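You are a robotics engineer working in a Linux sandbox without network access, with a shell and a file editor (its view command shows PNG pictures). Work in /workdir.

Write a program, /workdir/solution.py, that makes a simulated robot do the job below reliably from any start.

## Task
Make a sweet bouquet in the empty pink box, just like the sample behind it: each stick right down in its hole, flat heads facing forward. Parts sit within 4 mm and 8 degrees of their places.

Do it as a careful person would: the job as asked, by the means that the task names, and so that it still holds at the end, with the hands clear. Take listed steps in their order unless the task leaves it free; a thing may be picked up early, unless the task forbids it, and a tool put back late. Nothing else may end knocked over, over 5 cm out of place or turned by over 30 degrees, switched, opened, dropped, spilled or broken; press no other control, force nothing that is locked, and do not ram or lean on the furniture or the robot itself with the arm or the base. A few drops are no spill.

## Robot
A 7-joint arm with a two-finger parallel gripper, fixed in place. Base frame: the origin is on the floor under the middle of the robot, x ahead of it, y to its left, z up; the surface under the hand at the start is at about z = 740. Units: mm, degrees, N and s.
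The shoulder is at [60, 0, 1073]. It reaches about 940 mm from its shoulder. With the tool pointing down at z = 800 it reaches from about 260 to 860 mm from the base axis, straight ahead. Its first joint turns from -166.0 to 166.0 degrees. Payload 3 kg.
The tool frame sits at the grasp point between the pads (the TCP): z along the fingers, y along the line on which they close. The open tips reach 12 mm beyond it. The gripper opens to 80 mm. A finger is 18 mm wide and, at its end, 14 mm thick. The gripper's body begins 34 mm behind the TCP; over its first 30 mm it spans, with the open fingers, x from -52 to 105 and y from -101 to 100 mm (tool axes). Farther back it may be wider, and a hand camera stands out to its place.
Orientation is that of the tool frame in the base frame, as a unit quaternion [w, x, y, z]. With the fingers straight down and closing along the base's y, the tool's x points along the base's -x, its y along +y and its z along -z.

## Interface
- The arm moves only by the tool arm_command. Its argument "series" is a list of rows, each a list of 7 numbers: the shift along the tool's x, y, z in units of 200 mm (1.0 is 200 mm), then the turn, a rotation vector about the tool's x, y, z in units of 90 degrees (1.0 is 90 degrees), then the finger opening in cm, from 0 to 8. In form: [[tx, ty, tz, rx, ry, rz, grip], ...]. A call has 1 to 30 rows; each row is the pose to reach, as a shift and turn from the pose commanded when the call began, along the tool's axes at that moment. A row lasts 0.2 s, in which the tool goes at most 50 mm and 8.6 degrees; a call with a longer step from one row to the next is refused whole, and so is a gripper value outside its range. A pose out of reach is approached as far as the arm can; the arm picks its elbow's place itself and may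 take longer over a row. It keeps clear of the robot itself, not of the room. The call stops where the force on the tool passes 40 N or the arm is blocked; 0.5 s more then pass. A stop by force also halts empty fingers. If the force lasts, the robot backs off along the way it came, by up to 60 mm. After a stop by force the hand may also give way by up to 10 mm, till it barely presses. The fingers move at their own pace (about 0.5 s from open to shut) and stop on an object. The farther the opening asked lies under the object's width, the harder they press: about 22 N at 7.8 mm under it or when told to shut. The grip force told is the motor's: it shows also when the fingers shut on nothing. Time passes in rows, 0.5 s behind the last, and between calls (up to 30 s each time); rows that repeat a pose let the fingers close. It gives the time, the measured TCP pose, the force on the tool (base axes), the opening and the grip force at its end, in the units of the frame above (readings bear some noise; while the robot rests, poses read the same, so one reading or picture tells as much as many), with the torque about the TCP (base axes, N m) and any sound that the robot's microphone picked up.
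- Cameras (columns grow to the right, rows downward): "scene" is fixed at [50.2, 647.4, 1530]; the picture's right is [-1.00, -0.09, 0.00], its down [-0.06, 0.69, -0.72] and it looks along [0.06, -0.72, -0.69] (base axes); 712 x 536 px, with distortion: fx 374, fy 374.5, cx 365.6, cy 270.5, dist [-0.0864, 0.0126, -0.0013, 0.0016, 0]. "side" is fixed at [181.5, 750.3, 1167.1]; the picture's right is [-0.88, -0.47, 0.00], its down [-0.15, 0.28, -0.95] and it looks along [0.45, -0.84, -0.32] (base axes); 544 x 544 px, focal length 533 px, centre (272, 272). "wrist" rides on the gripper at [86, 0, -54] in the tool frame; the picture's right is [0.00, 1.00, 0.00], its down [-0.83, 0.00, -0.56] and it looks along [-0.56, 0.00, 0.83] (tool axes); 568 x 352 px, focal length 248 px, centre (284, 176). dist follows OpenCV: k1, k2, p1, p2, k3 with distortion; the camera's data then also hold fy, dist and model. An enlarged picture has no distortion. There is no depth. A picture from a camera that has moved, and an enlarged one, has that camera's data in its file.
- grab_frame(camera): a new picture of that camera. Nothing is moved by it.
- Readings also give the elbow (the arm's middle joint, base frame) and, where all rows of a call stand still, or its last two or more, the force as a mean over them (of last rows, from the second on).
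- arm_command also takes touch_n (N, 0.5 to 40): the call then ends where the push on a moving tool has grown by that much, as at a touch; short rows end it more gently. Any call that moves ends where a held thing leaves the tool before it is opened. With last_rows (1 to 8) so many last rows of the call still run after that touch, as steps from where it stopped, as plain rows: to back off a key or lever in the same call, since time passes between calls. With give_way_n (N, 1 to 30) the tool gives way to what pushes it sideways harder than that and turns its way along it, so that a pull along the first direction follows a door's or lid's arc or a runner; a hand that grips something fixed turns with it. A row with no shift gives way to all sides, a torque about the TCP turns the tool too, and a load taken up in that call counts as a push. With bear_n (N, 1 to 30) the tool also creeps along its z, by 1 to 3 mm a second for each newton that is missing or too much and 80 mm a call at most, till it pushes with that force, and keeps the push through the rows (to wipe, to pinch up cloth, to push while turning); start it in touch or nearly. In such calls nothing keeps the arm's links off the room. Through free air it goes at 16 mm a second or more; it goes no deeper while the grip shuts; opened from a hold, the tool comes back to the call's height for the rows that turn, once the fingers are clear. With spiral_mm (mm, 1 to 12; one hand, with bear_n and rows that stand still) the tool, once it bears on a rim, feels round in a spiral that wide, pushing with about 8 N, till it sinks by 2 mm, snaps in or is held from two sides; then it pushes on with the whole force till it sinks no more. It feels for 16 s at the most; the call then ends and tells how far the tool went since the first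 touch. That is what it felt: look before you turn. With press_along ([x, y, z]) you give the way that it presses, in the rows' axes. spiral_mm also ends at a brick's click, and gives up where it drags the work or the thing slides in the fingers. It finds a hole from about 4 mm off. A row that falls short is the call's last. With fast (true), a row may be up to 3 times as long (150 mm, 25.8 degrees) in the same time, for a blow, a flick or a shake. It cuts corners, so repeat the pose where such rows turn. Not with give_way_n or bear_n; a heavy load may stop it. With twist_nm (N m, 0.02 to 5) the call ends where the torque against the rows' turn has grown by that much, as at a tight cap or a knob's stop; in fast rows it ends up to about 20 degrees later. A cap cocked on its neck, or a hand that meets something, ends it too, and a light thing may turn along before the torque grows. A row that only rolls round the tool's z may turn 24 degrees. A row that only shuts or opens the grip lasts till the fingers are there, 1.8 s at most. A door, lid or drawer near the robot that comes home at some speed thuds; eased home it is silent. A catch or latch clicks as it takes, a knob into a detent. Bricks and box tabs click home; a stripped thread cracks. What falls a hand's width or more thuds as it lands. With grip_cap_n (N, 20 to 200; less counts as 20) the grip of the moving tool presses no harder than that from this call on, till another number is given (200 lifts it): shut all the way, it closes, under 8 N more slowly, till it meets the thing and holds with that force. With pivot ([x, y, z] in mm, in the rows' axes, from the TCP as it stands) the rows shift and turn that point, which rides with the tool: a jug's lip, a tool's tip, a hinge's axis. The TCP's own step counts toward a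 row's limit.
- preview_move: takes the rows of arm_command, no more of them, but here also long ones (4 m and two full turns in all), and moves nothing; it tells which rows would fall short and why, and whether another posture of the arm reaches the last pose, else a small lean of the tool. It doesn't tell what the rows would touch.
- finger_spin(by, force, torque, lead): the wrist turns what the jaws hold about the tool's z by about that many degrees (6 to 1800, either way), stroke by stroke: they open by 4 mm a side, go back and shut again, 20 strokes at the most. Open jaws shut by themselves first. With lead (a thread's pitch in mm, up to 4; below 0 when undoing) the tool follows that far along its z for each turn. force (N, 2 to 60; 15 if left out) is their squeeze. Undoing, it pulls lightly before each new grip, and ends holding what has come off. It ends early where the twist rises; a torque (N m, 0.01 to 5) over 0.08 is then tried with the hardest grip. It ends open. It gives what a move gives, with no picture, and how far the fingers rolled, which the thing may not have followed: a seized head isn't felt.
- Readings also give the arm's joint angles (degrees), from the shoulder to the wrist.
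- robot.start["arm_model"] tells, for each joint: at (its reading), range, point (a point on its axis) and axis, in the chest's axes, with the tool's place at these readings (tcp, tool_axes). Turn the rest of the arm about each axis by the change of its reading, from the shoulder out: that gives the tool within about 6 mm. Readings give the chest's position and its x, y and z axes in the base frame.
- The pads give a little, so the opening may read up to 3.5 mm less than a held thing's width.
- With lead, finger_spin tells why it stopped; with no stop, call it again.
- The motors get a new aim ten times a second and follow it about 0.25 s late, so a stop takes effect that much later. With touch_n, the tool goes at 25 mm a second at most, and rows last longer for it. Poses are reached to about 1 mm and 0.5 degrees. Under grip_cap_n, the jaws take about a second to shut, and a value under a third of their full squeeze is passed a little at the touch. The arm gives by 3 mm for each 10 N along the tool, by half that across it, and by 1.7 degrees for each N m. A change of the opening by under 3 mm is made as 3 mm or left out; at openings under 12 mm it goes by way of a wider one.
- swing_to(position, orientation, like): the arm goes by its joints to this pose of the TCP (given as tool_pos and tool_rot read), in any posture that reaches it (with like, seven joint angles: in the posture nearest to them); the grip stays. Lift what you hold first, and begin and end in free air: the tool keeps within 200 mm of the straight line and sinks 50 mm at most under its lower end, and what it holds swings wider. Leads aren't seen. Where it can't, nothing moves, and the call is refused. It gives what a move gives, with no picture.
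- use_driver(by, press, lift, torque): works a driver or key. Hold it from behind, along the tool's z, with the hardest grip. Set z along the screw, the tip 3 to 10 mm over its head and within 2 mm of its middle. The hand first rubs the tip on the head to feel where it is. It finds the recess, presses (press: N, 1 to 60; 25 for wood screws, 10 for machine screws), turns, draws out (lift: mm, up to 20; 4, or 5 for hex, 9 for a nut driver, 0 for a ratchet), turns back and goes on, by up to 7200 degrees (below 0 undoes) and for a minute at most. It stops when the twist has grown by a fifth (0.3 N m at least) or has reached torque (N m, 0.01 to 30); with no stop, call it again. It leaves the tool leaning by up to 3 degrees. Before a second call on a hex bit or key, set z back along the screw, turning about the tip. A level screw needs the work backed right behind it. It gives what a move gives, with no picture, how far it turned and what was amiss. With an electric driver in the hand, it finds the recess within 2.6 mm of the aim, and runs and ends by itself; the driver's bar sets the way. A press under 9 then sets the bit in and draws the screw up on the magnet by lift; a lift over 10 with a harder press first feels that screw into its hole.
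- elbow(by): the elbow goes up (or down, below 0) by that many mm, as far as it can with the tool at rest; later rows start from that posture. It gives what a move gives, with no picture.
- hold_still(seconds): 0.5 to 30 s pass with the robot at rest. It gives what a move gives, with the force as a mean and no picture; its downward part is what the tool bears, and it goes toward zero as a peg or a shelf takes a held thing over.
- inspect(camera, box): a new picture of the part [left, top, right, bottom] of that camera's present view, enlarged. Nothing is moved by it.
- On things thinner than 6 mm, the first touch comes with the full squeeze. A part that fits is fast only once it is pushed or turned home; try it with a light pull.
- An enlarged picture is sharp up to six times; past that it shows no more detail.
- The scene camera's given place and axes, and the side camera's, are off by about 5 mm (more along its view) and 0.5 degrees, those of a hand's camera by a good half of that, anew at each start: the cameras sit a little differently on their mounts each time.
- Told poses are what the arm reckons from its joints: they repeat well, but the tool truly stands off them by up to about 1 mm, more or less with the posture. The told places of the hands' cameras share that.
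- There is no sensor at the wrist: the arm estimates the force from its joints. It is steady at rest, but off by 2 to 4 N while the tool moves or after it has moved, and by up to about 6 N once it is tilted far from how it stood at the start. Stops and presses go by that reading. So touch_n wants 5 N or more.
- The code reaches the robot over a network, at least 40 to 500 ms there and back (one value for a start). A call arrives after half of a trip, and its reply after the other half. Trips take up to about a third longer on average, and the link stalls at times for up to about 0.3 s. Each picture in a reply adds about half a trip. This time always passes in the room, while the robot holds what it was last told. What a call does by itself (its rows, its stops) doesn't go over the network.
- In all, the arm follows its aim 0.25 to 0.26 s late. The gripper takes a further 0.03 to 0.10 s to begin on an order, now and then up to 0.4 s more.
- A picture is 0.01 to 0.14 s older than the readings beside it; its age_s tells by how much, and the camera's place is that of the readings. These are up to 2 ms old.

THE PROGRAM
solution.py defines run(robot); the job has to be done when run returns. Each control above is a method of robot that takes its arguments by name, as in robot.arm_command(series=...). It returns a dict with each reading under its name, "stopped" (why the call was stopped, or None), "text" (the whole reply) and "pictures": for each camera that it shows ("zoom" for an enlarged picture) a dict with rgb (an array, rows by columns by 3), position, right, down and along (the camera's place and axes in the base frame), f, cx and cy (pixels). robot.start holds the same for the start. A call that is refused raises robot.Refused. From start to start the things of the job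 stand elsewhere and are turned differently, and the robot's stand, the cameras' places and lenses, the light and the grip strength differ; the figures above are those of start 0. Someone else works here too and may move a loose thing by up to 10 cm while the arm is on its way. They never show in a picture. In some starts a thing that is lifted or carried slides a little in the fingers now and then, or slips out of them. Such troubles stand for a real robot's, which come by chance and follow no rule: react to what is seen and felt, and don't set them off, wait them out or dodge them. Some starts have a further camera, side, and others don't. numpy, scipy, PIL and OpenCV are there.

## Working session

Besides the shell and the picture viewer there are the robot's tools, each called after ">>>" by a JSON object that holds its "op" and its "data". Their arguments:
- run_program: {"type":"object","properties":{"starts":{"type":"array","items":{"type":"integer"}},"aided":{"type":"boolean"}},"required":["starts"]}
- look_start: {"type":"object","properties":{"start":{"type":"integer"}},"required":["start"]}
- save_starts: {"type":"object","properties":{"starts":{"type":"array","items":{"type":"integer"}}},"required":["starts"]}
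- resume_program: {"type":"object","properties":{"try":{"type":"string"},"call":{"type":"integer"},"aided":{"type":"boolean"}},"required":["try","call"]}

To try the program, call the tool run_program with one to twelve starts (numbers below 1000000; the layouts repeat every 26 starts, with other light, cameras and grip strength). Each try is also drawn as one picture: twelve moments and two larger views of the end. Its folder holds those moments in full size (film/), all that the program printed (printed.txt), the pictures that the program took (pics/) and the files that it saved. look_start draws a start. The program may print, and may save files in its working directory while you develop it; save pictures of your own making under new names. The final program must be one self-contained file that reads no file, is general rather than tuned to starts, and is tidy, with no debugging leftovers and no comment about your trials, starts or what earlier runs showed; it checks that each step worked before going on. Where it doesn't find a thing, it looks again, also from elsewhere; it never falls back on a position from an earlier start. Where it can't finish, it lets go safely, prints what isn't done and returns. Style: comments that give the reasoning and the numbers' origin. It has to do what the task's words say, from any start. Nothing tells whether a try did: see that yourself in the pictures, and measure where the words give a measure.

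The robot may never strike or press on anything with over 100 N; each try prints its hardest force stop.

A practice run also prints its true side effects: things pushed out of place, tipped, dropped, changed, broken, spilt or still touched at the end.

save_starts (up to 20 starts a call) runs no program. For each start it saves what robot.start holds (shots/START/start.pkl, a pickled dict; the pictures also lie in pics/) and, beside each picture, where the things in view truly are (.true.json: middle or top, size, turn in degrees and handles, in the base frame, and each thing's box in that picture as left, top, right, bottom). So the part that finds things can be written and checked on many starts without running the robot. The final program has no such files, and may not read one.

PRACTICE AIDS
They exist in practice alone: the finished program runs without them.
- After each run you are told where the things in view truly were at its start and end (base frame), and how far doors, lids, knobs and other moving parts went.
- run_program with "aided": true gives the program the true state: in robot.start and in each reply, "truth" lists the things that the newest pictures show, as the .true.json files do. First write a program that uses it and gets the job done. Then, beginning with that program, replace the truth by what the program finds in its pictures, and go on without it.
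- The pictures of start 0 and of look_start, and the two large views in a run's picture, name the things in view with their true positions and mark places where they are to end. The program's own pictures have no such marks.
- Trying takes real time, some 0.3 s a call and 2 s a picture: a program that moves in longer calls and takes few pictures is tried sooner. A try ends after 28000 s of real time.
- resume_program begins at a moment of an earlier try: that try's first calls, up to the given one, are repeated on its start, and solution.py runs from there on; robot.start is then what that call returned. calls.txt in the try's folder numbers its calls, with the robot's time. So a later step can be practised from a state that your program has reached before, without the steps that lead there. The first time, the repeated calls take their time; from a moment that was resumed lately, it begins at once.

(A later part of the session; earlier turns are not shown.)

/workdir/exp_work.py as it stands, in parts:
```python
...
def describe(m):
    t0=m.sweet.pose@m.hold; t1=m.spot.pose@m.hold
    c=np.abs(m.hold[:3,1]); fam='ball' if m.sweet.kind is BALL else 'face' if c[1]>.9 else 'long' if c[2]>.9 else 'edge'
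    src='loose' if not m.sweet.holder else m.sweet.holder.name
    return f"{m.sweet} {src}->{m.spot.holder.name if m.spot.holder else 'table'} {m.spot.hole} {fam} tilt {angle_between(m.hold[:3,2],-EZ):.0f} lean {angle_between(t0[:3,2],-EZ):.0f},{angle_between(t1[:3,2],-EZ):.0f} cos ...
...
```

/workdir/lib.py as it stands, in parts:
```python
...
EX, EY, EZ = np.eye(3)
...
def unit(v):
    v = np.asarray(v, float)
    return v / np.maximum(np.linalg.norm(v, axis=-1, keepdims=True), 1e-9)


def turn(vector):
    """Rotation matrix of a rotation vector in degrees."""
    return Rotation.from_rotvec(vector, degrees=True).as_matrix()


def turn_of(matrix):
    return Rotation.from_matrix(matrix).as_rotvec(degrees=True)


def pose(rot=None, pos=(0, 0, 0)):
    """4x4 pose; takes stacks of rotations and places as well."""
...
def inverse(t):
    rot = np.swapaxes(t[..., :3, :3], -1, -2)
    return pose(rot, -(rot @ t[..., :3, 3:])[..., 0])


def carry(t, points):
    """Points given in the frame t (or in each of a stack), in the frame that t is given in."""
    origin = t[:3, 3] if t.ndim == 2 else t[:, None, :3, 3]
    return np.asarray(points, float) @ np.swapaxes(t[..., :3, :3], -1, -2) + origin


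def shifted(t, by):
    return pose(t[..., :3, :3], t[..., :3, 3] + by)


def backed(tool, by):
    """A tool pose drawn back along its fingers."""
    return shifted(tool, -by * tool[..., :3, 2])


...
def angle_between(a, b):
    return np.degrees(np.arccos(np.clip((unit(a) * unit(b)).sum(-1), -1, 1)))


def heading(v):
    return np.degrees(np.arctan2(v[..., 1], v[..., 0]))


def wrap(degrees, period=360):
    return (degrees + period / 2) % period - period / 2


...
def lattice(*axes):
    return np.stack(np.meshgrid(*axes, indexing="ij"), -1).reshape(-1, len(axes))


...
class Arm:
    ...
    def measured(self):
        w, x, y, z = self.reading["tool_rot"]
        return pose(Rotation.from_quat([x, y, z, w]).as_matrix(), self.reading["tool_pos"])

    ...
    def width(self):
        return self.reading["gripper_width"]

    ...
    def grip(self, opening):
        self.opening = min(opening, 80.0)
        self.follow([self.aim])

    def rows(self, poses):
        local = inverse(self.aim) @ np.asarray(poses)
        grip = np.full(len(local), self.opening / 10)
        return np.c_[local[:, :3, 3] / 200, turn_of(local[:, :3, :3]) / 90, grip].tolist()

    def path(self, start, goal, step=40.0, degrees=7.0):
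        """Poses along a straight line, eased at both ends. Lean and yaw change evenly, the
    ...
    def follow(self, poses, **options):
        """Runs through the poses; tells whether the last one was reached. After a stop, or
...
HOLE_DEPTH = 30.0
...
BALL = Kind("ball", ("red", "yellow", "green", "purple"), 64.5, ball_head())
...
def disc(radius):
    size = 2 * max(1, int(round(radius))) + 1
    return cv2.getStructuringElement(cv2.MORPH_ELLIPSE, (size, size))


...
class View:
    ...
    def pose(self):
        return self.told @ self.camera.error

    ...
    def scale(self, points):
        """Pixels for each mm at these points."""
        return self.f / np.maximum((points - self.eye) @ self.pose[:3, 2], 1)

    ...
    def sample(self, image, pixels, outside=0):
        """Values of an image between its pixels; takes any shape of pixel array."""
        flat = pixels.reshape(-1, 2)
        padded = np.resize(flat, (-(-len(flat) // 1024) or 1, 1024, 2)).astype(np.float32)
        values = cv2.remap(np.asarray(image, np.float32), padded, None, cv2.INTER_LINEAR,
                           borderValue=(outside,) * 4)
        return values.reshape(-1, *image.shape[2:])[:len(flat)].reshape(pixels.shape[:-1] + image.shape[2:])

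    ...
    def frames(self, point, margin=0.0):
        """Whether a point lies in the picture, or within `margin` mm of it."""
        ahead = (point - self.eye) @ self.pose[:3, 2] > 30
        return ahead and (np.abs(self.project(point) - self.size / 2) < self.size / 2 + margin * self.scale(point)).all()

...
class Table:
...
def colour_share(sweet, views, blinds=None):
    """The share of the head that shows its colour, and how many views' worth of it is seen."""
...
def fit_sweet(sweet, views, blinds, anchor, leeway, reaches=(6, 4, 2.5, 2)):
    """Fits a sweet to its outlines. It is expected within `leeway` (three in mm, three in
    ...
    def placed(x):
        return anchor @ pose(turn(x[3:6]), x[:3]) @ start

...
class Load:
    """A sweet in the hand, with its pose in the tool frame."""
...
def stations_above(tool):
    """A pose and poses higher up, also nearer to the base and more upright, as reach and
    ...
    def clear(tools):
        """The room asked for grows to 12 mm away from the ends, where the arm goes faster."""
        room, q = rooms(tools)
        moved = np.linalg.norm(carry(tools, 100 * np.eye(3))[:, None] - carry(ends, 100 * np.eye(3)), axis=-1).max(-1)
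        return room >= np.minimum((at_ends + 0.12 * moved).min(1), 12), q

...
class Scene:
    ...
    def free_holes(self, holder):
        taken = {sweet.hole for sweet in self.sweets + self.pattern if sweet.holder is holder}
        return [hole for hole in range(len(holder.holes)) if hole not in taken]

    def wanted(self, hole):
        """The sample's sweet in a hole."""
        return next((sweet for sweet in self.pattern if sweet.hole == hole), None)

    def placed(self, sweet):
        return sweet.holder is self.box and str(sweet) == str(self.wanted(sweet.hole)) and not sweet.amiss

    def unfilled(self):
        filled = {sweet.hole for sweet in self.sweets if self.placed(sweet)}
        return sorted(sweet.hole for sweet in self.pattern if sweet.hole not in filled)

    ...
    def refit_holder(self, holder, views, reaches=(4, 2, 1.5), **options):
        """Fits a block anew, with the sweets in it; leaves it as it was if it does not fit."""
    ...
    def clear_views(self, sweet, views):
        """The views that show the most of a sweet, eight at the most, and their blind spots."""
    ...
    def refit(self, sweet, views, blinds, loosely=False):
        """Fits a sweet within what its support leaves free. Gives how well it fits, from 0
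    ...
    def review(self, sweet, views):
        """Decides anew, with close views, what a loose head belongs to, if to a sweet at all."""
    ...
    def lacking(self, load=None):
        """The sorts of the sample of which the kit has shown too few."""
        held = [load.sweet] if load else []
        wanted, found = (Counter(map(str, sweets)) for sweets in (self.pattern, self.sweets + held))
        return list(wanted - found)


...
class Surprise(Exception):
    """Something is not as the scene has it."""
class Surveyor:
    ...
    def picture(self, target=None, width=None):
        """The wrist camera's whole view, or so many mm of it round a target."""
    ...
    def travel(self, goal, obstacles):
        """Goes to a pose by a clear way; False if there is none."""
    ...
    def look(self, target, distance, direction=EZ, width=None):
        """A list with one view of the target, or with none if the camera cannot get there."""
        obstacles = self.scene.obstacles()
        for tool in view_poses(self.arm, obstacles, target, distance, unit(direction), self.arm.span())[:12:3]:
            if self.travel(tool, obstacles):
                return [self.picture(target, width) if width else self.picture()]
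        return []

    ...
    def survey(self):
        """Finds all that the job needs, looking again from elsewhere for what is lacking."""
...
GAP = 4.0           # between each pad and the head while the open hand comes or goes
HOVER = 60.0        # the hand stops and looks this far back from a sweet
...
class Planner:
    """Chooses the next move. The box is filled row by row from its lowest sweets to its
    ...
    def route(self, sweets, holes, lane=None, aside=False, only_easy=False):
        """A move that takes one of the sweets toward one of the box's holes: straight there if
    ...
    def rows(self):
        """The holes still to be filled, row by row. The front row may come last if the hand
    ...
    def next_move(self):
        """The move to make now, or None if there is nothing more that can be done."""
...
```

View /workdir/v/a.png

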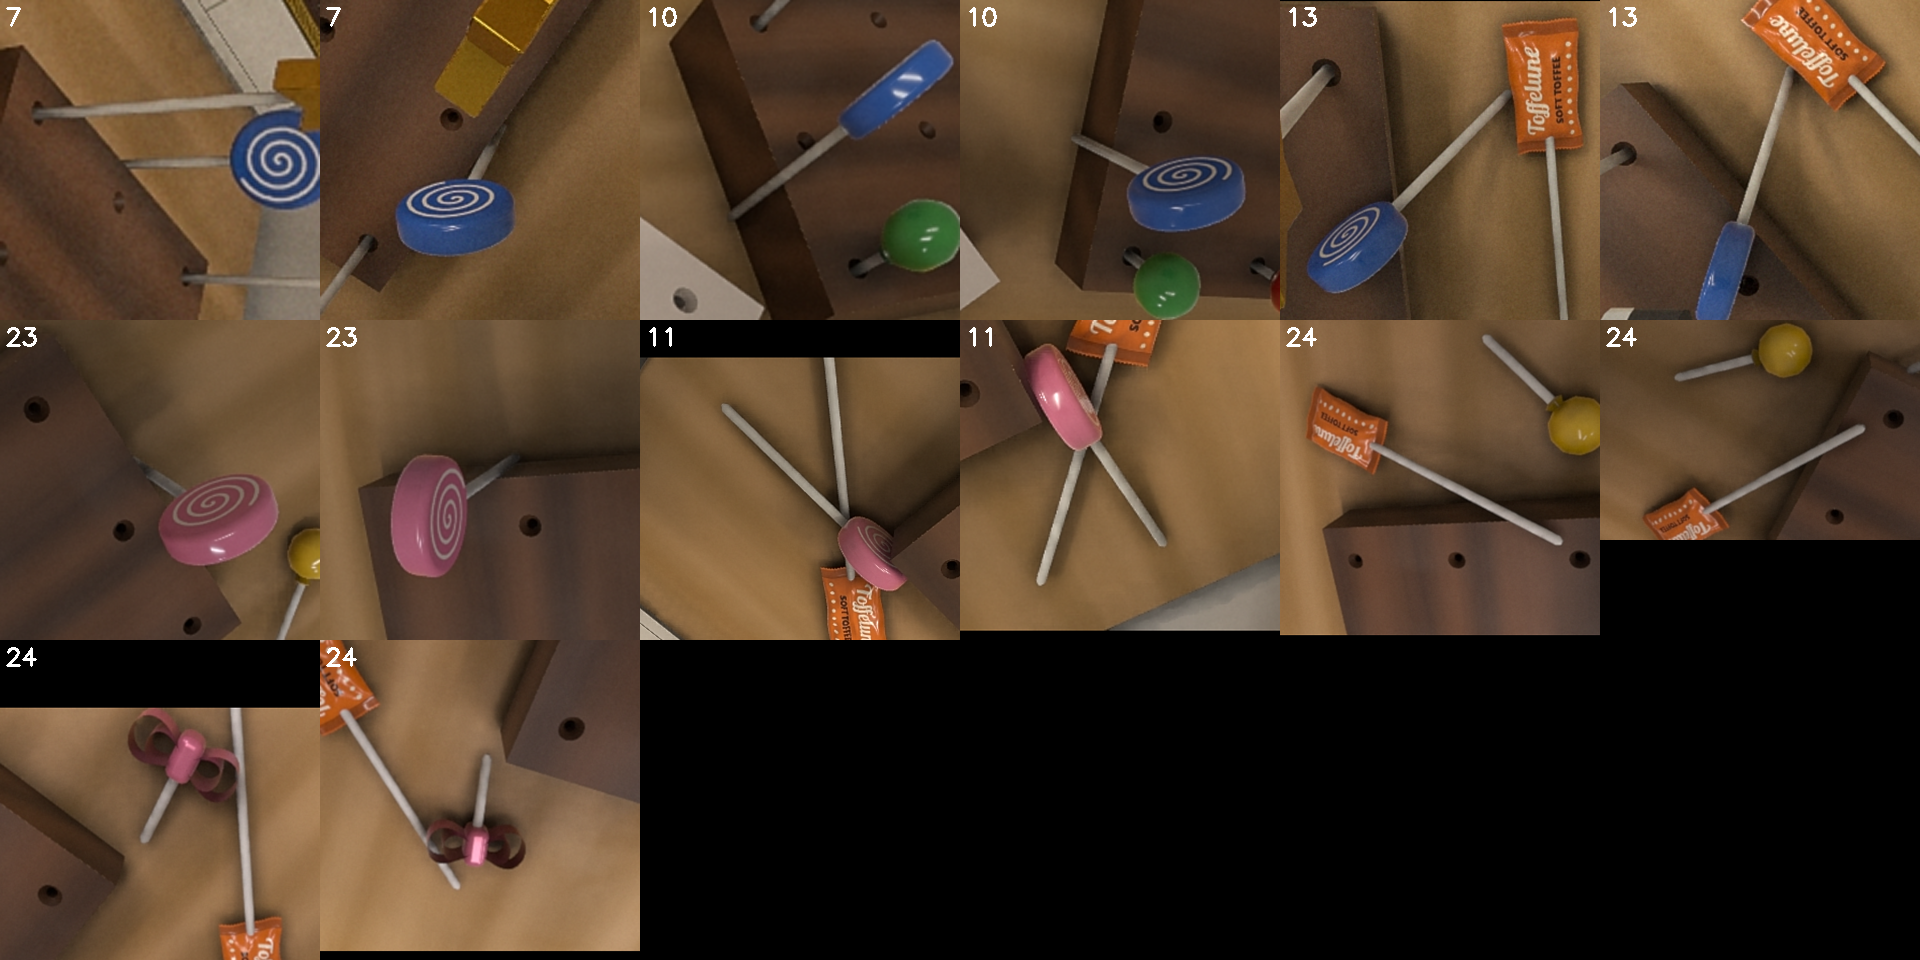

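```bash
cd /workdir && cat > src/j_work.py <<'E'


# ---------------------------------------------------------------- making the moves

TOUCH = 6.0         # N; the reading wanders by up to 4 N while the arm moves
# Where a stick's tip tries for its hole, round where that should be. The countersink takes
# a tip that is 3 mm off, so these leave no gap.
PECKS = [radius * turn(360 * k / count * EZ) @ EX for radius, count in ((3.5, 6), (7.5, 12)) for k in range(count)]


def log(*words):  # DEV
    print(*[np.round(w, 1) if isinstance(w, (float, np.ndarray, np.floating)) else w for w in words])  # DEV


def difference(a, b):
    """How far two poses are apart, in mm and in degrees."""
    return np.linalg.norm((a - b)[:3, 3]), np.linalg.norm(turn_of(a[:3, :3].T @ b[:3, :3]))


class Worker(Surveyor):
    """Takes and places the sweets, and checks each step by eye and by touch."""

    def __init__(self, robot):
        super().__init__(robot)
        self.planner = Planner(self.arm, self.scene)
        self.focus = None       # the place of the work in hand

    def confirm(self, view, holder=None):
        """Holds a new view against the scene, and fits the block at hand anew unless its
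        top is seen at under 20 degrees."""
        scene = self.scene
        for sweet in scene.sweets:
            if view.frames(sweet.pose[:3, 3], -15) and view.scale(sweet.pose[:3, 3]) > 0.8:
                share, seen = colour_share(sweet, [view], [scene.blind(view, sweet)])
                if seen > 0.6 and share < 0.1:
                    raise Surprise(f"a {sweet} is no longer where it was", sweet.pose[:3, 3])
        if holder and angle_between(view.eye - holder.pose[:3, 3], EZ) < 70:
            before = holder.pose  # DEV
            fits = scene.refit_holder(holder, [view], known=True)
            log("   holder", fits, (holder.pose - before)[:2, 3], difference(holder.pose, before)[1])  # DEV
            if fits is False:
                raise Surprise(f"the {holder.name} is no longer where it was", holder.pose[:3, 3])

    def sight(self, sweet, holder=None):
        """Takes a picture and fits a sweet anew to it, unless it is hidden."""
        view = self.picture()
        self.confirm(view, holder)
        before = sweet.pose
        quality = self.scene.refit(sweet, [view], [self.scene.blind(view, sweet)])
        log("   sight", quality and quality * 100, (sweet.pose - before)[:3, 3], turn_of(before[:3, :3].T @ sweet.pose[:3, :3]))  # DEV
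        if quality is not None and quality < 0.2:
            sweet.pose = before
            raise Surprise(f"a {sweet} is not as it should be", before[:3, 3])

    def check_load(self, view):
        """Finds how the held sweet lies in the hand. The pads fix its place between them;
        it may have slid along them or turned, most easily about their line of closing.
        Each fit starts from the grip as it was, so that their errors do not add up."""
        load = self.arm.load
        if not self.arm.holds():
            raise Surprise(f"a {load.sweet} slipped out of the fingers")
        sweet, blind, fits = load.sweet, cv2.dilate(view.fingers, disc(3)), []
        slides = lattice((0, -7, 7), [0], (0, -7, 7), (0, -14, 14))
        for slide in slides[np.argsort(np.count_nonzero(slides, axis=1), kind="stable")[:19]]:
            sweet.pose = view.tool @ pose(turn(slide[3] * EY), slide[:3]) @ load.taken
            leeway = np.array((1.5, 0.4, 1, 2, 3, 3)) * ((3, 1, 4, 2, 3, 2) if fits else 1)
            shares = fit_sweet(sweet, [view], [blind], view.tool, leeway)
            fits.append((sum(shares) - 0.25 * bool(fits), inverse(view.tool) @ sweet.pose))
            if fits[-1][0] > 1.0:
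                break
        best = int(np.argmax([fit[0] for fit in fits]))
        load.grip = fits[best][1]
        log("   load", len(fits), best, fits[best][0] * 100, "head", (load.grip - load.taken)[:3, 3], "turn", turn_of(load.grip[:3, :3] @ load.taken[:3, :3].T),  # DEV
            "tip", carry(load.grip, sweet.kind.tip) - carry(load.taken, sweet.kind.tip), "w", self.arm.width())  # DEV
        if best:
            load.taken = load.grip

    def approach(self, tool, opening):
        """Goes to a pose with the fingers no wider than need be, and opens them there."""
        arm = self.arm
        if opening < arm.opening:
            arm.grip(opening)
        if not self.travel(tool, self.scene.obstacles()):
            self.planner.failed.append(backed(tool, -HOVER))
            raise Surprise("the hand found no way to its work")
        if opening > arm.opening:
            arm.grip(opening)

    def pinch(self, move):
        """Looks at a sweet from close by, comes in round it and shuts the fingers on it."""
        arm, sweet = self.arm, move.sweet
        self.approach(backed(sweet.pose @ move.hold, HOVER), move.width + 2 * GAP)
        self.sight(sweet, sweet.holder)
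        tool = sweet.pose @ move.hold
        arm.move(backed(tool, HOVER))
        arm.touch(tool, TOUCH + 2)
        there = difference(arm.measured(), tool)[0] < 3
        if there:
            arm.grip(0)
            arm.load = Load(sweet, inverse(arm.measured()) @ sweet.pose, move.width)
        log("   shut", there, arm.width(), move.width, np.array(arm.reading["contact_force"]), (arm.measured() - tool)[:3, 3])  # DEV
        if not arm.holds():
            arm.load = None
            arm.grip(max(arm.width(), move.width) + 2 * GAP)
            arm.move(backed(arm.aim, HOVER), step=15)
            self.planner.failed.append(tool)
            sweet.seen_close = False
            raise Surprise(f"the fingers did not get a {sweet} between them")
        self.scene.sweets.remove(sweet)

    def take(self, move):
        self.pinch(move)
        sweet = move.sweet
        sweet.holder = sweet.hole = None
        if not self.arm.move(shifted(self.arm.aim, move.out), step=15):
            raise Surprise(f"a {sweet} did not come up ({self.arm.reading['stopped']})")

    def lower(self, place, axis, force=TOUCH):
        """Lowers the held sweet by touch, to 2.5 mm past its place; tells how far short it stays."""
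        arm = self.arm
        arm.touch(shifted(place, -2.5 * axis) @ inverse(arm.load.grip), force)
        if not arm.holds():
            raise Surprise(f"a {arm.load.sweet} slipped out of the fingers")
        short = (arm.measured() @ arm.load.grip - place)[:3, 3] @ axis
        log("   down", short, bool(arm.reading["stopped"]), np.array(arm.reading["contact_force"]))  # DEV
        return short

    def insert(self, spot):
        """Looks at stick and hole, and tries; looks and tries again; then pecks round about.
        A stick that is well into the hole may need a firmer push. Gives the seat."""
        arm, load, axis = self.arm, self.arm.load, unit(spot.out)
        in_holder = inverse(spot.holder.pose) @ spot.pose
        for peck in [None, None] + PECKS:
            if peck is None:
                view = self.picture()
                self.check_load(view)
                self.confirm(view, spot.holder)
            seat = spot.holder.pose @ in_holder
            aim = seat if peck is None else shifted(seat, peck)
            arm.move(shifted(aim, spot.out if peck is None else (HOLE_DEPTH + 6) * axis) @ inverse(load.grip), step=15)
            short = self.lower(aim, axis)
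            if 3 < short < HOLE_DEPTH - 8:
                short = self.lower(aim, axis, 2.5 * TOUCH)
            if short < HOLE_DEPTH - 12:
                load.sweet.amiss = short > 3
                return seat
            arm.move(shifted(aim, spot.out if peck is None else (HOLE_DEPTH + 6) * axis) @ inverse(load.grip), step=15)
        arm.move(shifted(seat, spot.out) @ inverse(load.grip), step=15)
        load.unsure = True
        raise Surprise(f"a {load.sweet} did not go into its hole")

    def release(self, place, holder=None, hole=None):
        arm, sweet = self.arm, self.arm.load.sweet
        opening, arm.load = arm.load.width + 2 * GAP, None
        arm.grip(opening)
        sweet.pose, sweet.holder, sweet.hole = place, holder, hole
        self.scene.sweets.append(sweet)
        arm.move(backed(arm.aim, HOVER), step=15)

    def put(self, spot):
        arm, scene, load = self.arm, self.scene, self.arm.load
        sweet, self.focus = load.sweet, spot.pose[:3, 3]
        if not self.travel(shifted(spot.pose, spot.out) @ inverse(load.grip), scene.obstacles()):
            self.planner.failed.append(spot.pose @ inverse(load.grip))
            raise Surprise(f"the hand found no way with a {sweet}")
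        self.planner.detours[str(sweet)] += spot.holder is not scene.box
        if spot.holder:
            self.release(self.insert(spot), spot.holder, spot.hole)
            sweet.amiss |= sweet.kind is not BALL and not on_faces(inverse(load.taken))
            self.sight(sweet)
        else:
            self.check_load(self.picture())
            if self.lower(shifted(spot.pose, -8 * EZ), EZ) > 25:
                arm.move(shifted(arm.aim, spot.out), step=15)
                raise Surprise(f"a {sweet} met something on its way down to the table")
            self.release(spot.pose)
            self.examine(sweet)

    def right(self, move):
        """Pinches a sweet in its hole, by the faces if it has any, turns it to face forward
        and presses it home."""
        sweet, spot = move.sweet, move.spot
        self.planner.rightings[spot.hole] += 1
        in_holder = inverse(spot.holder.pose) @ spot.pose
        self.pinch(move)
        seat = spot.holder.pose @ in_holder
        self.arm.move(shifted(seat, 2 * unit(spot.out)) @ inverse(self.arm.load.grip))
        sweet.amiss = self.lower(seat, unit(spot.out), 2 * TOUCH) > 3
        self.release(seat, spot.holder, spot.hole)

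    def drag(self, drag):
        """The force is held at a touch's while the hand goes along; at that the pads hold a
        head better than the table does."""
        arm, sweet = self.arm, drag.sweet
        self.planner.detours[str(sweet)] += 1
        self.approach(shifted(drag.tool, HOVER * EZ), 0)
        before = sweet.pose
        self.sight(sweet)
        tool = shifted(drag.tool, (sweet.pose - before)[:3, 3])
        arm.move(shifted(tool, HOVER * EZ))
        arm.touch(shifted(tool, -4 * EZ), TOUCH)
        landed = abs((arm.measured() - tool)[2, 3]) < 3
        log("   press", (arm.measured() - tool)[:3, 3])  # DEV
        if landed:
            down = (arm.aim[:3, :3].T @ -EZ).tolist()
            arm.follow(arm.path(arm.aim, shifted(arm.aim, drag.by), step=6), bear_n=TOUCH, press_along=down)
            arm.aim = arm.measured()
            log("   dragged", (arm.aim - tool)[:3, 3], arm.reading["stopped"], np.array(arm.reading["contact_force"]))  # DEV
            sweet.pose = shifted(sweet.pose, (arm.aim - tool)[:3, 3] * (1, 1, 0))
        else:
            self.planner.failed.append(tool)
        arm.move(shifted(arm.aim, HOVER * EZ), step=15)
        self.examine(sweet)

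    def examine(self, sweet):
        """Looks from two sides at a sweet that has just been let go of on the table."""
        count, before = len(self.scene.sweets), sweet.pose  # DEV
        self.scene.review(sweet, self.close_views(sweet))
        log("   lies", (self.scene.sweets[-1].pose - before)[:3, 3], difference(self.scene.sweets[-1].pose, before)[1], self.scene.sweets[-1].quality * 100)  # DEV
        if str(sweet) in self.scene.lacking():
            raise Surprise(f"a {sweet} does not lie where it was left")

    def check_box(self):
        """Looks at the bouquet from above and from both sides. What is more than 3 mm too
        high or 5 degrees turned is amiss, which leaves a margin to the 4 mm and 8 degrees."""
        scene, box = self.scene, self.scene.box
        self.focus = box.pose[:3, 3]
        views = [view for aside in (-20, 0, 20)
                 for view in self.look(carry(box.pose, 60 * EZ), 300, box.pose[:3, :3] @ turn(aside * EY) @ (0, -0.15, 1), 330)]
        if views and scene.refit_holder(box, views, known=True) is False:
            raise Surprise("the box is no longer where it was")
        for sweet in [sweet for sweet in scene.sweets if sweet.holder is box]:
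            quality = scene.refit(sweet, *scene.clear_views(sweet, views))
            if quality is not None and quality < 0.2:
                raise Surprise(f"a {sweet} is not in its place in the box")
            off = inverse(box.seat(sweet.hole, sweet.kind)) @ sweet.pose
            turned = 0 if sweet.kind is BALL else wrap(heading(off[:3, 0]), 180)
            log("   check", sweet.hole, quality and quality * 100, off[:3, 3], turned)  # DEV
            sweet.amiss = off[2, 3] > 3 or abs(turned) > 5

    def step(self, move):
        self.focus = move.sweet.pose[:3, 3]
        log(describe(move))  # DEV
        if isinstance(move, Drag):
            self.drag(move)
        elif move.sweet.holder and (move.sweet.holder, move.sweet.hole) == (move.spot.holder, move.spot.hole):
            self.right(move)
        else:
            if not self.arm.load:
                self.take(move)
            self.put(move.spot)

    def rise(self):
        """Draws the hand straight up, or else up and inward, to where it is clear of everything."""
        arm, obstacles = self.arm, self.scene.obstacles()
        if arm.load and not arm.holds():
            arm.load = None
        stations = stations_above(arm.aim)
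        return any(self.travel(tool, obstacles) for tool in stations[stations[:, 2, 3] >= 1000])

    def work(self):
        """Moves on as long as there is a move. After a surprise the scene is looked over anew,
        and the box is checked whenever a row of it is full, while the hand can still get at it."""
        scene, surprise, checked, stuck = self.scene, None, set(), False
        self.survey()
        for _ in range(100):        # a plain run takes about 25 turns
            try:
                if surprise:
                    place, surprise = surprise.place if surprise.place is not None else self.focus, None
                    self.rise()
                    self.survey(place)
                filled = {sweet.hole for sweet in scene.sweets if scene.placed(sweet)}
                if not self.arm.load and any(row <= filled and not row <= checked for row in scene.box.rows()):
                    self.check_box()
                    checked = {sweet.hole for sweet in scene.sweets if scene.placed(sweet)}
                move = self.planner.next_move()
                if move:
                    stuck = False
                    self.step(move)
                elif stuck or not scene.unfilled():
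                    return
                else:
                    stuck = True
                    self.planner.failed.clear()
                    self.rise()
                    self.survey()
            except Surprise as new:
                log("SURPRISE", new)  # DEV
                surprise = new

    def leave(self):
        """Lays down whatever is still in the hand, and takes the hand away."""
        arm = self.arm
        if arm.holds():
            arm.load.unsure = True
            move = self.planner.route([arm.load.sweet], [], aside=True)
            if move:
                self.put(move.spot)
        if arm.holds():         # no good place was found: straight down, till it rests on something
            arm.touch(shifted(arm.aim, (self.scene.table.z - arm.aim[2, 3]) * EZ), TOUCH)
            self.release(arm.measured() @ arm.load.grip)
        self.rise()
E
cat > src/k_run.py <<'E'


def run(robot):
    worker = Worker(robot)
    try:
        worker.work()
    except (Unfinished, Surprise, robot.Refused) as reason:
        print(f"Stopped: {reason}.")
    scene = worker.scene
    for _ in range(3 if scene.table and scene.table.found else 0):
        try:
            worker.leave()
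            break
        except (Surprise, robot.Refused) as reason:
            print(f"While leaving: {reason}.")
    for hole in scene.free_holes(scene.sample):
        print(f"Not done: the sample's hole {hole} could not be read.")
    for hole in scene.unfilled():
        print(f"Not done: the {scene.wanted(hole)} for hole {hole} is not in its place.")
    if scene.pattern and not scene.unfilled():
        print(f"The bouquet is made: {len(scene.pattern)} sweets stand as in the sample.")
E
while pgrep -f plansim.py >/dev/null; do sleep 5; done; cat v/psall.txt | cut -c1-200
```

```text
Still running in the background as job /tmp/bash_jobs.1000/8b061d63a851 (pid 5231).
```

```bash
cd /workdir; ls -la src; wc -l src/*.py; ls /tmp/bash_jobs.1000/8b061d63a851; cat /tmp/bash_jobs.1000/8b061d63a851/stdout | head -80
```

```text
total 144
drwxr-xr-x 2 agent agent  4096 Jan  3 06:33 .
drwxr-xr-x 9 agent agent  4096 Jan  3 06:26 ..
-rw-r--r-- 1 agent agent  2854 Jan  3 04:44 a_geom.py
-rw-r--r-- 1 agent agent  6175 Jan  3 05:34 b_arm.py
-rw-r--r-- 1 agent agent  7699 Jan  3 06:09 c_things.py
-rw-r--r-- 1 agent agent  8400 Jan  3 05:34 d_view.py
-rw-r--r-- 1 agent agent 11724 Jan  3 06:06 e_find.py
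-rw-r--r-- 1 agent agent 14239 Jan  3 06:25 f_sweets.py
-rw-r--r-- 1 agent agent  7835 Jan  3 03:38 g_room.py
-rw-r--r-- 1 agent agent 18708 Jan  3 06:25 h_scene.py
-rw-r--r-- 1 agent agent 26166 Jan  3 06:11 i_plan.py
-rw-r--r-- 1 agent agent 15492 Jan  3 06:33 j_work.py
-rw-r--r-- 1 agent agent   804 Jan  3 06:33 k_run.py
    96 src/a_geom.py
   129 src/b_arm.py
   176 src/c_things.py
   178 src/d_view.py
   208 src/e_find.py
   252 src/f_sweets.py
   156 src/g_room.py
   344 src/h_scene.py
   477 src/i_plan.py
   302 src/j_work.py
    21 src/k_run.py
  2339 total
pid
rc
stderr
stdout
waiter
== 010_start0 17 moves 99 s
   blue swirl    loose->stand 0 edge tilt 67 lean 30,67 cost 16.0 16.3s
   pink swirl    loose->stand 0 edge tilt 90 lean 0,90 cost 18.5 9.3s
== 010_start7 18 moves 111 s
   orange toffee loose->stand 7 long tilt 90 lean 10,90 cost 23.3 7.3s
   red ball      loose->table None stick tilt 90 lean 4,0 cost 22.5 11.4s
   gold star     stand->stand 8 face tilt 0 lean 1,0 cost 6.0 8.5s
   orange toffee loose->stand 6 stick tilt 90 lean 0,90 cost 21.9 7.3s
   STUCK [2] [('yellow ball', None, array([590.4, 201.7, 753.5]), 0)]
== 013_start8 25 moves 258 s
   red ball      loose->stand 6 ball tilt 86 lean 4,86 cost 13.3 14.1s
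   pink swirl    stand->stand 6 edge tilt 15 lean 16,15 cost 8.0 17.5s
   blue swirl    DRAG [ -60.  -103.9] lean 30 cost 27.6 21.6s
   blue swirl    loose->stand 1 edge tilt 61 lean 30,61 cost 17.1 13.5s
   gold star     stand->stand 2 face tilt 0 lean 1,0 cost 6.0 10.0s
   blue swirl    DRAG [20.  0.] lean 0 cost 30.4 16.8s
   blue swirl    loose->stand 8 edge tilt 90 lean 0,90 cost 26.8 8.9s
   orange toffee DRAG [-3.5 19.7] lean 30 cost 33.2 12.1s
   orange toffee DRAG [ 15. -26.] lean 30 cost 31.6 11.7s
   orange toffee DRAG [-56.4 -20.5] lean 30 cost 46.5 9.9s
   orange toffee loose->box   13 long tilt 90 lean 0,90 cost 17.0 8.6s
   gold star     stand->stand 2 face tilt 0 lean 1,0 cost 9.0 7.0s
   STUCK [10] [('gold star', 'stand', array([673.2, 239.7, 885.7]), 31)]
== 013_start9 28 moves 317 s
   orange toffee DRAG [ 68.9 -57.9] lean 10 cost 33.9 14.2s
   orange toffee DRAG [15.3 12.9] lean 20 cost 35.4 13.2s
   orange toffee DRAG [18.8 -6.8] lean 30 cost 44.3 14.6s
   orange toffee DRAG [ 15. -26.] lean 30 cost 32.7 12.4s
   orange toffee loose->table None edge tilt 120 lean 30,30 cost 52.9 11.7s
   gold star     stand->stand 3 face tilt 0 lean 1,0 cost 6.0 13.2s
   gold star     stand->stand 0 face tilt 0 lean 0,0 cost 9.0 17.6s
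   orange toffee DRAG [-15.  26.] lean 10 cost 28.4 17.9s
   orange toffee loose->stand 0 edge tilt 80 lean 10,80 cost 33.9 19.4s
   blue swirl    DRAG [-45.   77.9] lean 10 cost 32.3 8.6s
   pink swirl    stand->stand 4 edge tilt 15 lean 16,15 cost 8.0 18.9s
   blue swirl    loose->box   6 stick tilt 75 lean 15,75 cost 15.8 16.6s
   gold star     stand->stand 2 face tilt 0 lean 0,0 cost 12.0 14.1s
   blue swirl    loose->table None stick tilt 90 lean 0,0 cost 36.5 11.0s
   blue swirl    loose->box   9 edge tilt 61 lean 40,67 cost 9.5 4.1s
== 013_start10 19 moves 37 s
   yellow ball   loose->table None ball tilt 90 lean 6,0 cost 20.3 3.8s
   yellow ball   loose->stand 1 ball tilt 45 lean 45,45 cost 12.5 3.5s
   blue swirl    stand->stand 0 edge tilt 15 lean 14,15 cost 8.2 3.6s
   pink swirl    stand->stand 0 edge tilt 15 lean 16,15 cost 8.0 4.2s
== 011_start11 27 moves 245 s
   blue swirl    stand->stand 3 face tilt 0 lean 1,0 cost 6.0 11.2s
   orange toffee DRAG [  5.2 -29.5] lean 10 cost 47.0 9.1s
   orange toffee DRAG [ -3.5 -19.7] lean 0 cost 40.8 9.9s
   orange toffee loose->stand 3 stick tilt 75 lean 15,75 cost 25.8 7.3s
   yellow ball   loose->stand 8 ball tilt 75 lean 16,75 cost 12.8 6.6s
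   blue swirl    DRAG [ 60.  103.9] lean 0 cost 30.4 12.5s
   blue swirl    DRAG [-10.   17.3] lean 0 cost 28.4 18.3s
   blue swirl    DRAG [-20.   0.] lean 0 cost 28.4 19.8s
   blue swirl    DRAG [20.  0.] lean 0 cost 28.4 17.3s
   blue swirl    DRAG [-20.   0.] lean 0 cost 28.4 18.3s
   blue swirl    DRAG [20.  0.] lean 0 cost 28.4 16.6s
   blue swirl    DRAG [-20.   0.] lean 0 cost 28.4 18.0s
   blue swirl    DRAG [20.  0.] lean 0 cost 28.4 16.3s
   blue swirl    loose->stand 7 stick tilt 90 lean 0,90 cost 50.9 11.3s
   STUCK [7, 13] [('orange toffee', None, array([876.8, 231.3, 747.1]), 0), ('pink swirl', None, array([865.2, 187.1, 760.7]), 0)]
== 011_start12 20 moves 50 s
   yellow ball   loose->stand 7 ball tilt 90 lean 2,90 cost 12.1 3.0s
   blue swirl    stand->stand 3 edge tilt 15 lean 15,15 cost 8.0 3.8s
   blue swirl    stand->stand 2 edge tilt 15 lean 14,15 cost 11.5 2.3s
   orange toffee loose->stand 3 edge tilt 50 lean 40,50 cost 12.9 10.2s
   orange toffee loose->stand 0 long tilt 90 lean 10,90 cost 25.6 5.2s
== 011_start13 20 moves 68 s
   yellow ball   loose->stand 1 ball tilt 75 lean 15,75 cost 11.2 4.6s
   pink swirl    loose->stand 2 edge tilt 60 lean 30,60 cost 13.8 6.0s
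   pink swirl    DRAG [-28.2  10.3] lean 20 cost 31.9 7.7s
   pink swirl    loose->stand 0 edge tilt 81 lean 10,81 cost 23.2 4.4s
   orange toffee loose->stand 0 long tilt 90 lean 10,90 cost 23.2 5.8s
== 011_start14 19 moves 41 s
   orange toffee loose->stand 0 stick tilt 75 lean 15,75 cost 18.4 5.0s
   pink swirl    stand->stand 0 edge tilt 15 lean 16,15 cost 8.0 4.0s
   orange toffee DRAG [-91.9 -77.1] lean 10 cost 39.5 2.2s
   orange toffee loose->stand 2 edge tilt 90 lean 0,90 cost 24.4 5.0s
== 013_start15 19 moves 45 s
   yellow ball   loose->table None ball tilt 90 lean 3,0 cost 18.9 3.5s
   yellow ball   loose->stand 7 ball tilt 45 lean 45,45 cost 12.5 3.0s
```

```bash
cd /workdir; cat /tmp/bash_jobs.1000/8b061d63a851/stdout | tail -n +80
```

```text
   yellow ball   loose->stand 7 ball tilt 45 lean 45,45 cost 12.5 3.0s
   pink swirl    stand->stand 0 edge tilt 15 lean 16,15 cost 8.0 5.6s
   orange toffee loose->box   13 stick tilt 75 lean 15,75 cost 12.4 5.3s
   pink bow      stand->stand 7 edge tilt 0 lean 0,0 cost 14.6 6.7s
== 013_start16 18 moves 44 s
   yellow ball   loose->stand 1 ball tilt 90 lean 3,90 cost 12.2 3.2s
   pink swirl    loose->stand 1 edge tilt 80 lean 10,80 cost 15.9 10.4s
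   pink swirl    loose->stand 0 edge tilt 90 lean 0,90 cost 20.3 4.1s
== 014_start17 20 moves 97 s
   yellow ball   loose->table None ball tilt 90 lean 4,0 cost 19.3 6.7s
   yellow ball   loose->stand 6 ball tilt 45 lean 45,45 cost 12.5 6.5s
   pink swirl    stand->stand 4 edge tilt 15 lean 14,15 cost 8.0 8.4s
   orange toffee stand->stand 8 face tilt 0 lean 1,0 cost 6.0 12.3s
   blue swirl    loose->stand 6 edge tilt 90 lean 0,90 cost 25.5 9.9s
== 011_start18 19 moves 54 s
   red ball      loose->table None ball tilt 105 lean 4,15 cost 19.6 8.3s
   yellow ball   loose->table None ball tilt 81 lean 10,15 cost 20.1 5.9s
   yellow ball   loose->stand 1 ball tilt 45 lean 45,45 cost 12.5 2.9s
   pink swirl    stand->stand 2 edge tilt 15 lean 16,15 cost 8.0 3.6s
   pink bow      stand->box   0 edge tilt 30 lean 30,30 cost 10.0 4.1s
== 014_start19 23 moves 190 s
   yellow ball   loose->stand 6 ball tilt 90 lean 4,90 cost 12.5 13.9s
   red ball      loose->table None ball tilt 90 lean 1,0 cost 19.5 15.3s
   red ball      loose->stand 7 ball tilt 45 lean 45,45 cost 13.0 10.4s
   blue swirl    DRAG [-15.3 -12.9] lean 20 cost 30.7 20.2s
   blue swirl    loose->stand 6 edge tilt 90 lean 0,90 cost 25.7 12.8s
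   pink swirl    DRAG [-30.   0.] lean 10 cost 33.0 4.5s
   pink swirl    loose->stand 8 edge tilt 73 lean 20,73 cost 19.8 6.9s
   orange toffee loose->box   12 long tilt 90 lean 20,90 cost 16.3 9.1s
   orange toffee loose->stand 6 long tilt 90 lean 0,90 cost 23.2 6.1s
== 014_start20 17 moves 44 s
   red ball      loose->stand 7 ball tilt 90 lean 2,90 cost 17.3 4.9s
   pink swirl    stand->stand 3 edge tilt 15 lean 14,15 cost 8.0 3.6s
   orange toffee loose->box   13 long tilt 90 lean 10,92 cost 16.8 5.6s
== 014_start21 33 moves 367 s
   gold star     stand->stand 3 face tilt 0 lean 1,0 cost 6.0 13.2s
   orange toffee loose->stand 7 long tilt 90 lean 30,90 cost 21.9 6.8s
   blue swirl    DRAG [91.9 77.1] lean 0 cost 32.1 6.7s
   yellow ball   loose->stand 8 ball tilt 86 lean 6,86 cost 15.8 12.0s
   red ball      loose->table None ball tilt 81 lean 13,15 cost 20.5 7.5s
   blue swirl    DRAG [20.  0.] lean 0 cost 28.5 23.2s
   blue swirl    DRAG [-15.3  12.9] lean 0 cost 28.5 21.0s
   blue swirl    DRAG [  3.5 -19.7] lean 0 cost 28.5 23.1s
   blue swirl    DRAG [-3.5 19.7] lean 0 cost 28.5 24.5s
   blue swirl    DRAG [  3.5 -19.7] lean 0 cost 28.5 25.3s
   blue swirl    DRAG [-3.5 19.7] lean 0 cost 28.5 25.4s
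   blue swirl    DRAG [  3.5 -19.7] lean 0 cost 28.5 25.6s
   blue swirl    DRAG [-3.5 19.7] lean 0 cost 28.5 25.9s
   pink swirl    DRAG [ 3.5 19.7] lean 20 cost 28.8 19.3s
   pink swirl    loose->stand 8 edge tilt 51 lean 40,51 cost 16.3 13.1s
   blue swirl    loose->stand 6 edge tilt 90 lean 0,90 cost 57.8 9.1s
   orange toffee DRAG [  5.2 -29.5] lean 20 cost 30.0 10.1s
   orange toffee loose->stand 6 edge tilt 90 lean 0,90 cost 22.9 7.1s
== 014_start22 22 moves 89 s
   yellow ball   loose->table None ball tilt 81 lean 17,15 cost 19.4 10.8s
   yellow ball   loose->stand 1 ball tilt 45 lean 45,45 cost 12.5 6.8s
   red ball      loose->table None stick tilt 90 lean 11,15 cost 28.6 5.5s
   pink swirl    stand->stand 0 edge tilt 15 lean 16,15 cost 8.0 4.3s
   blue swirl    stand->stand 0 edge tilt 15 lean 14,15 cost 8.6 3.6s
   orange toffee DRAG [-28.2  10.3] lean 30 cost 31.6 7.9s
   orange toffee DRAG [-18.8  -6.8] lean 20 cost 32.0 7.4s
   orange toffee loose->box   13 long tilt 90 lean 10,92 cost 18.0 4.7s
== 014_start23 22 moves 108 s
   orange toffee loose->stand 0 edge tilt 60 lean 30,60 cost 15.9 9.4s
   gold star     stand->stand 1 face tilt 0 lean 1,0 cost 6.0 7.5s
   blue swirl    DRAG [46.  38.6] lean 0 cost 29.1 6.9s
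   yellow ball   loose->table None ball tilt 105 lean 15,15 cost 20.4 6.6s
   yellow ball   loose->stand 6 ball tilt 45 lean 45,45 cost 12.5 6.7s
   pink swirl    stand->stand 7 edge tilt 15 lean 16,15 cost 8.0 12.2s
   blue swirl    loose->stand 7 edge tilt 90 lean 0,90 cost 19.9 9.7s
== 011_start24 26 moves 149 s
   gold star     stand->stand 3 face tilt 0 lean 1,0 cost 6.0 10.5s
   pink swirl    DRAG [-28.2  10.3] lean 20 cost 32.1 3.6s
   pink swirl    loose->stand 2 edge tilt 66 lean 40,66 cost 18.9 3.4s
   red ball      loose->box   5 ball tilt 75 lean 16,89 cost 11.3 6.1s
   yellow ball   loose->table None ball tilt 90 lean 3,0 cost 19.8 6.6s
   yellow ball   loose->stand 7 ball tilt 45 lean 45,45 cost 12.5 3.6s
   orange toffee loose->box   13 stick tilt 90 lean 14,90 cost 12.4 6.1s
   orange toffee DRAG [-141.    51.3] lean 30 cost 48.0 4.8s
   orange toffee loose->box   12 long tilt 90 lean 20,90 cost 17.6 6.5s
   pink bow      loose->table None edge tilt 80 lean 3,10 cost 25.8 8.0s
   pink bow      DRAG [20.  0.] lean 0 cost 21.1 12.8s
   pink bow      loose->table None edge tilt 50 lean 40,40 cost 37.4 13.5s
   pink bow      DRAG [20.  0.] lean 0 cost 21.1 14.6s
   pink bow      loose->stand 6 edge tilt 70 lean 20,70 cost 37.9 14.7s
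   pink bow      stand->box   0 edge tilt 30 lean 30,30 cost 10.3 6.2s
== 014_start25 18 moves 56 s
   yellow ball   loose->stand 1 ball tilt 75 lean 15,75 cost 11.2 6.7s
   red ball      loose->stand 1 ball tilt 61 lean 33,61 cost 19.3 5.1s
   blue swirl    stand->stand 2 edge tilt 15 lean 14,15 cost 8.1 6.8s
   pink swirl    stand->stand 0 edge tilt 15 lean 16,15 cost 8.0 5.1s
   STUCK [13] [('orange toffee', None, array([783. , 438.6, 746.7]), 0)]
```

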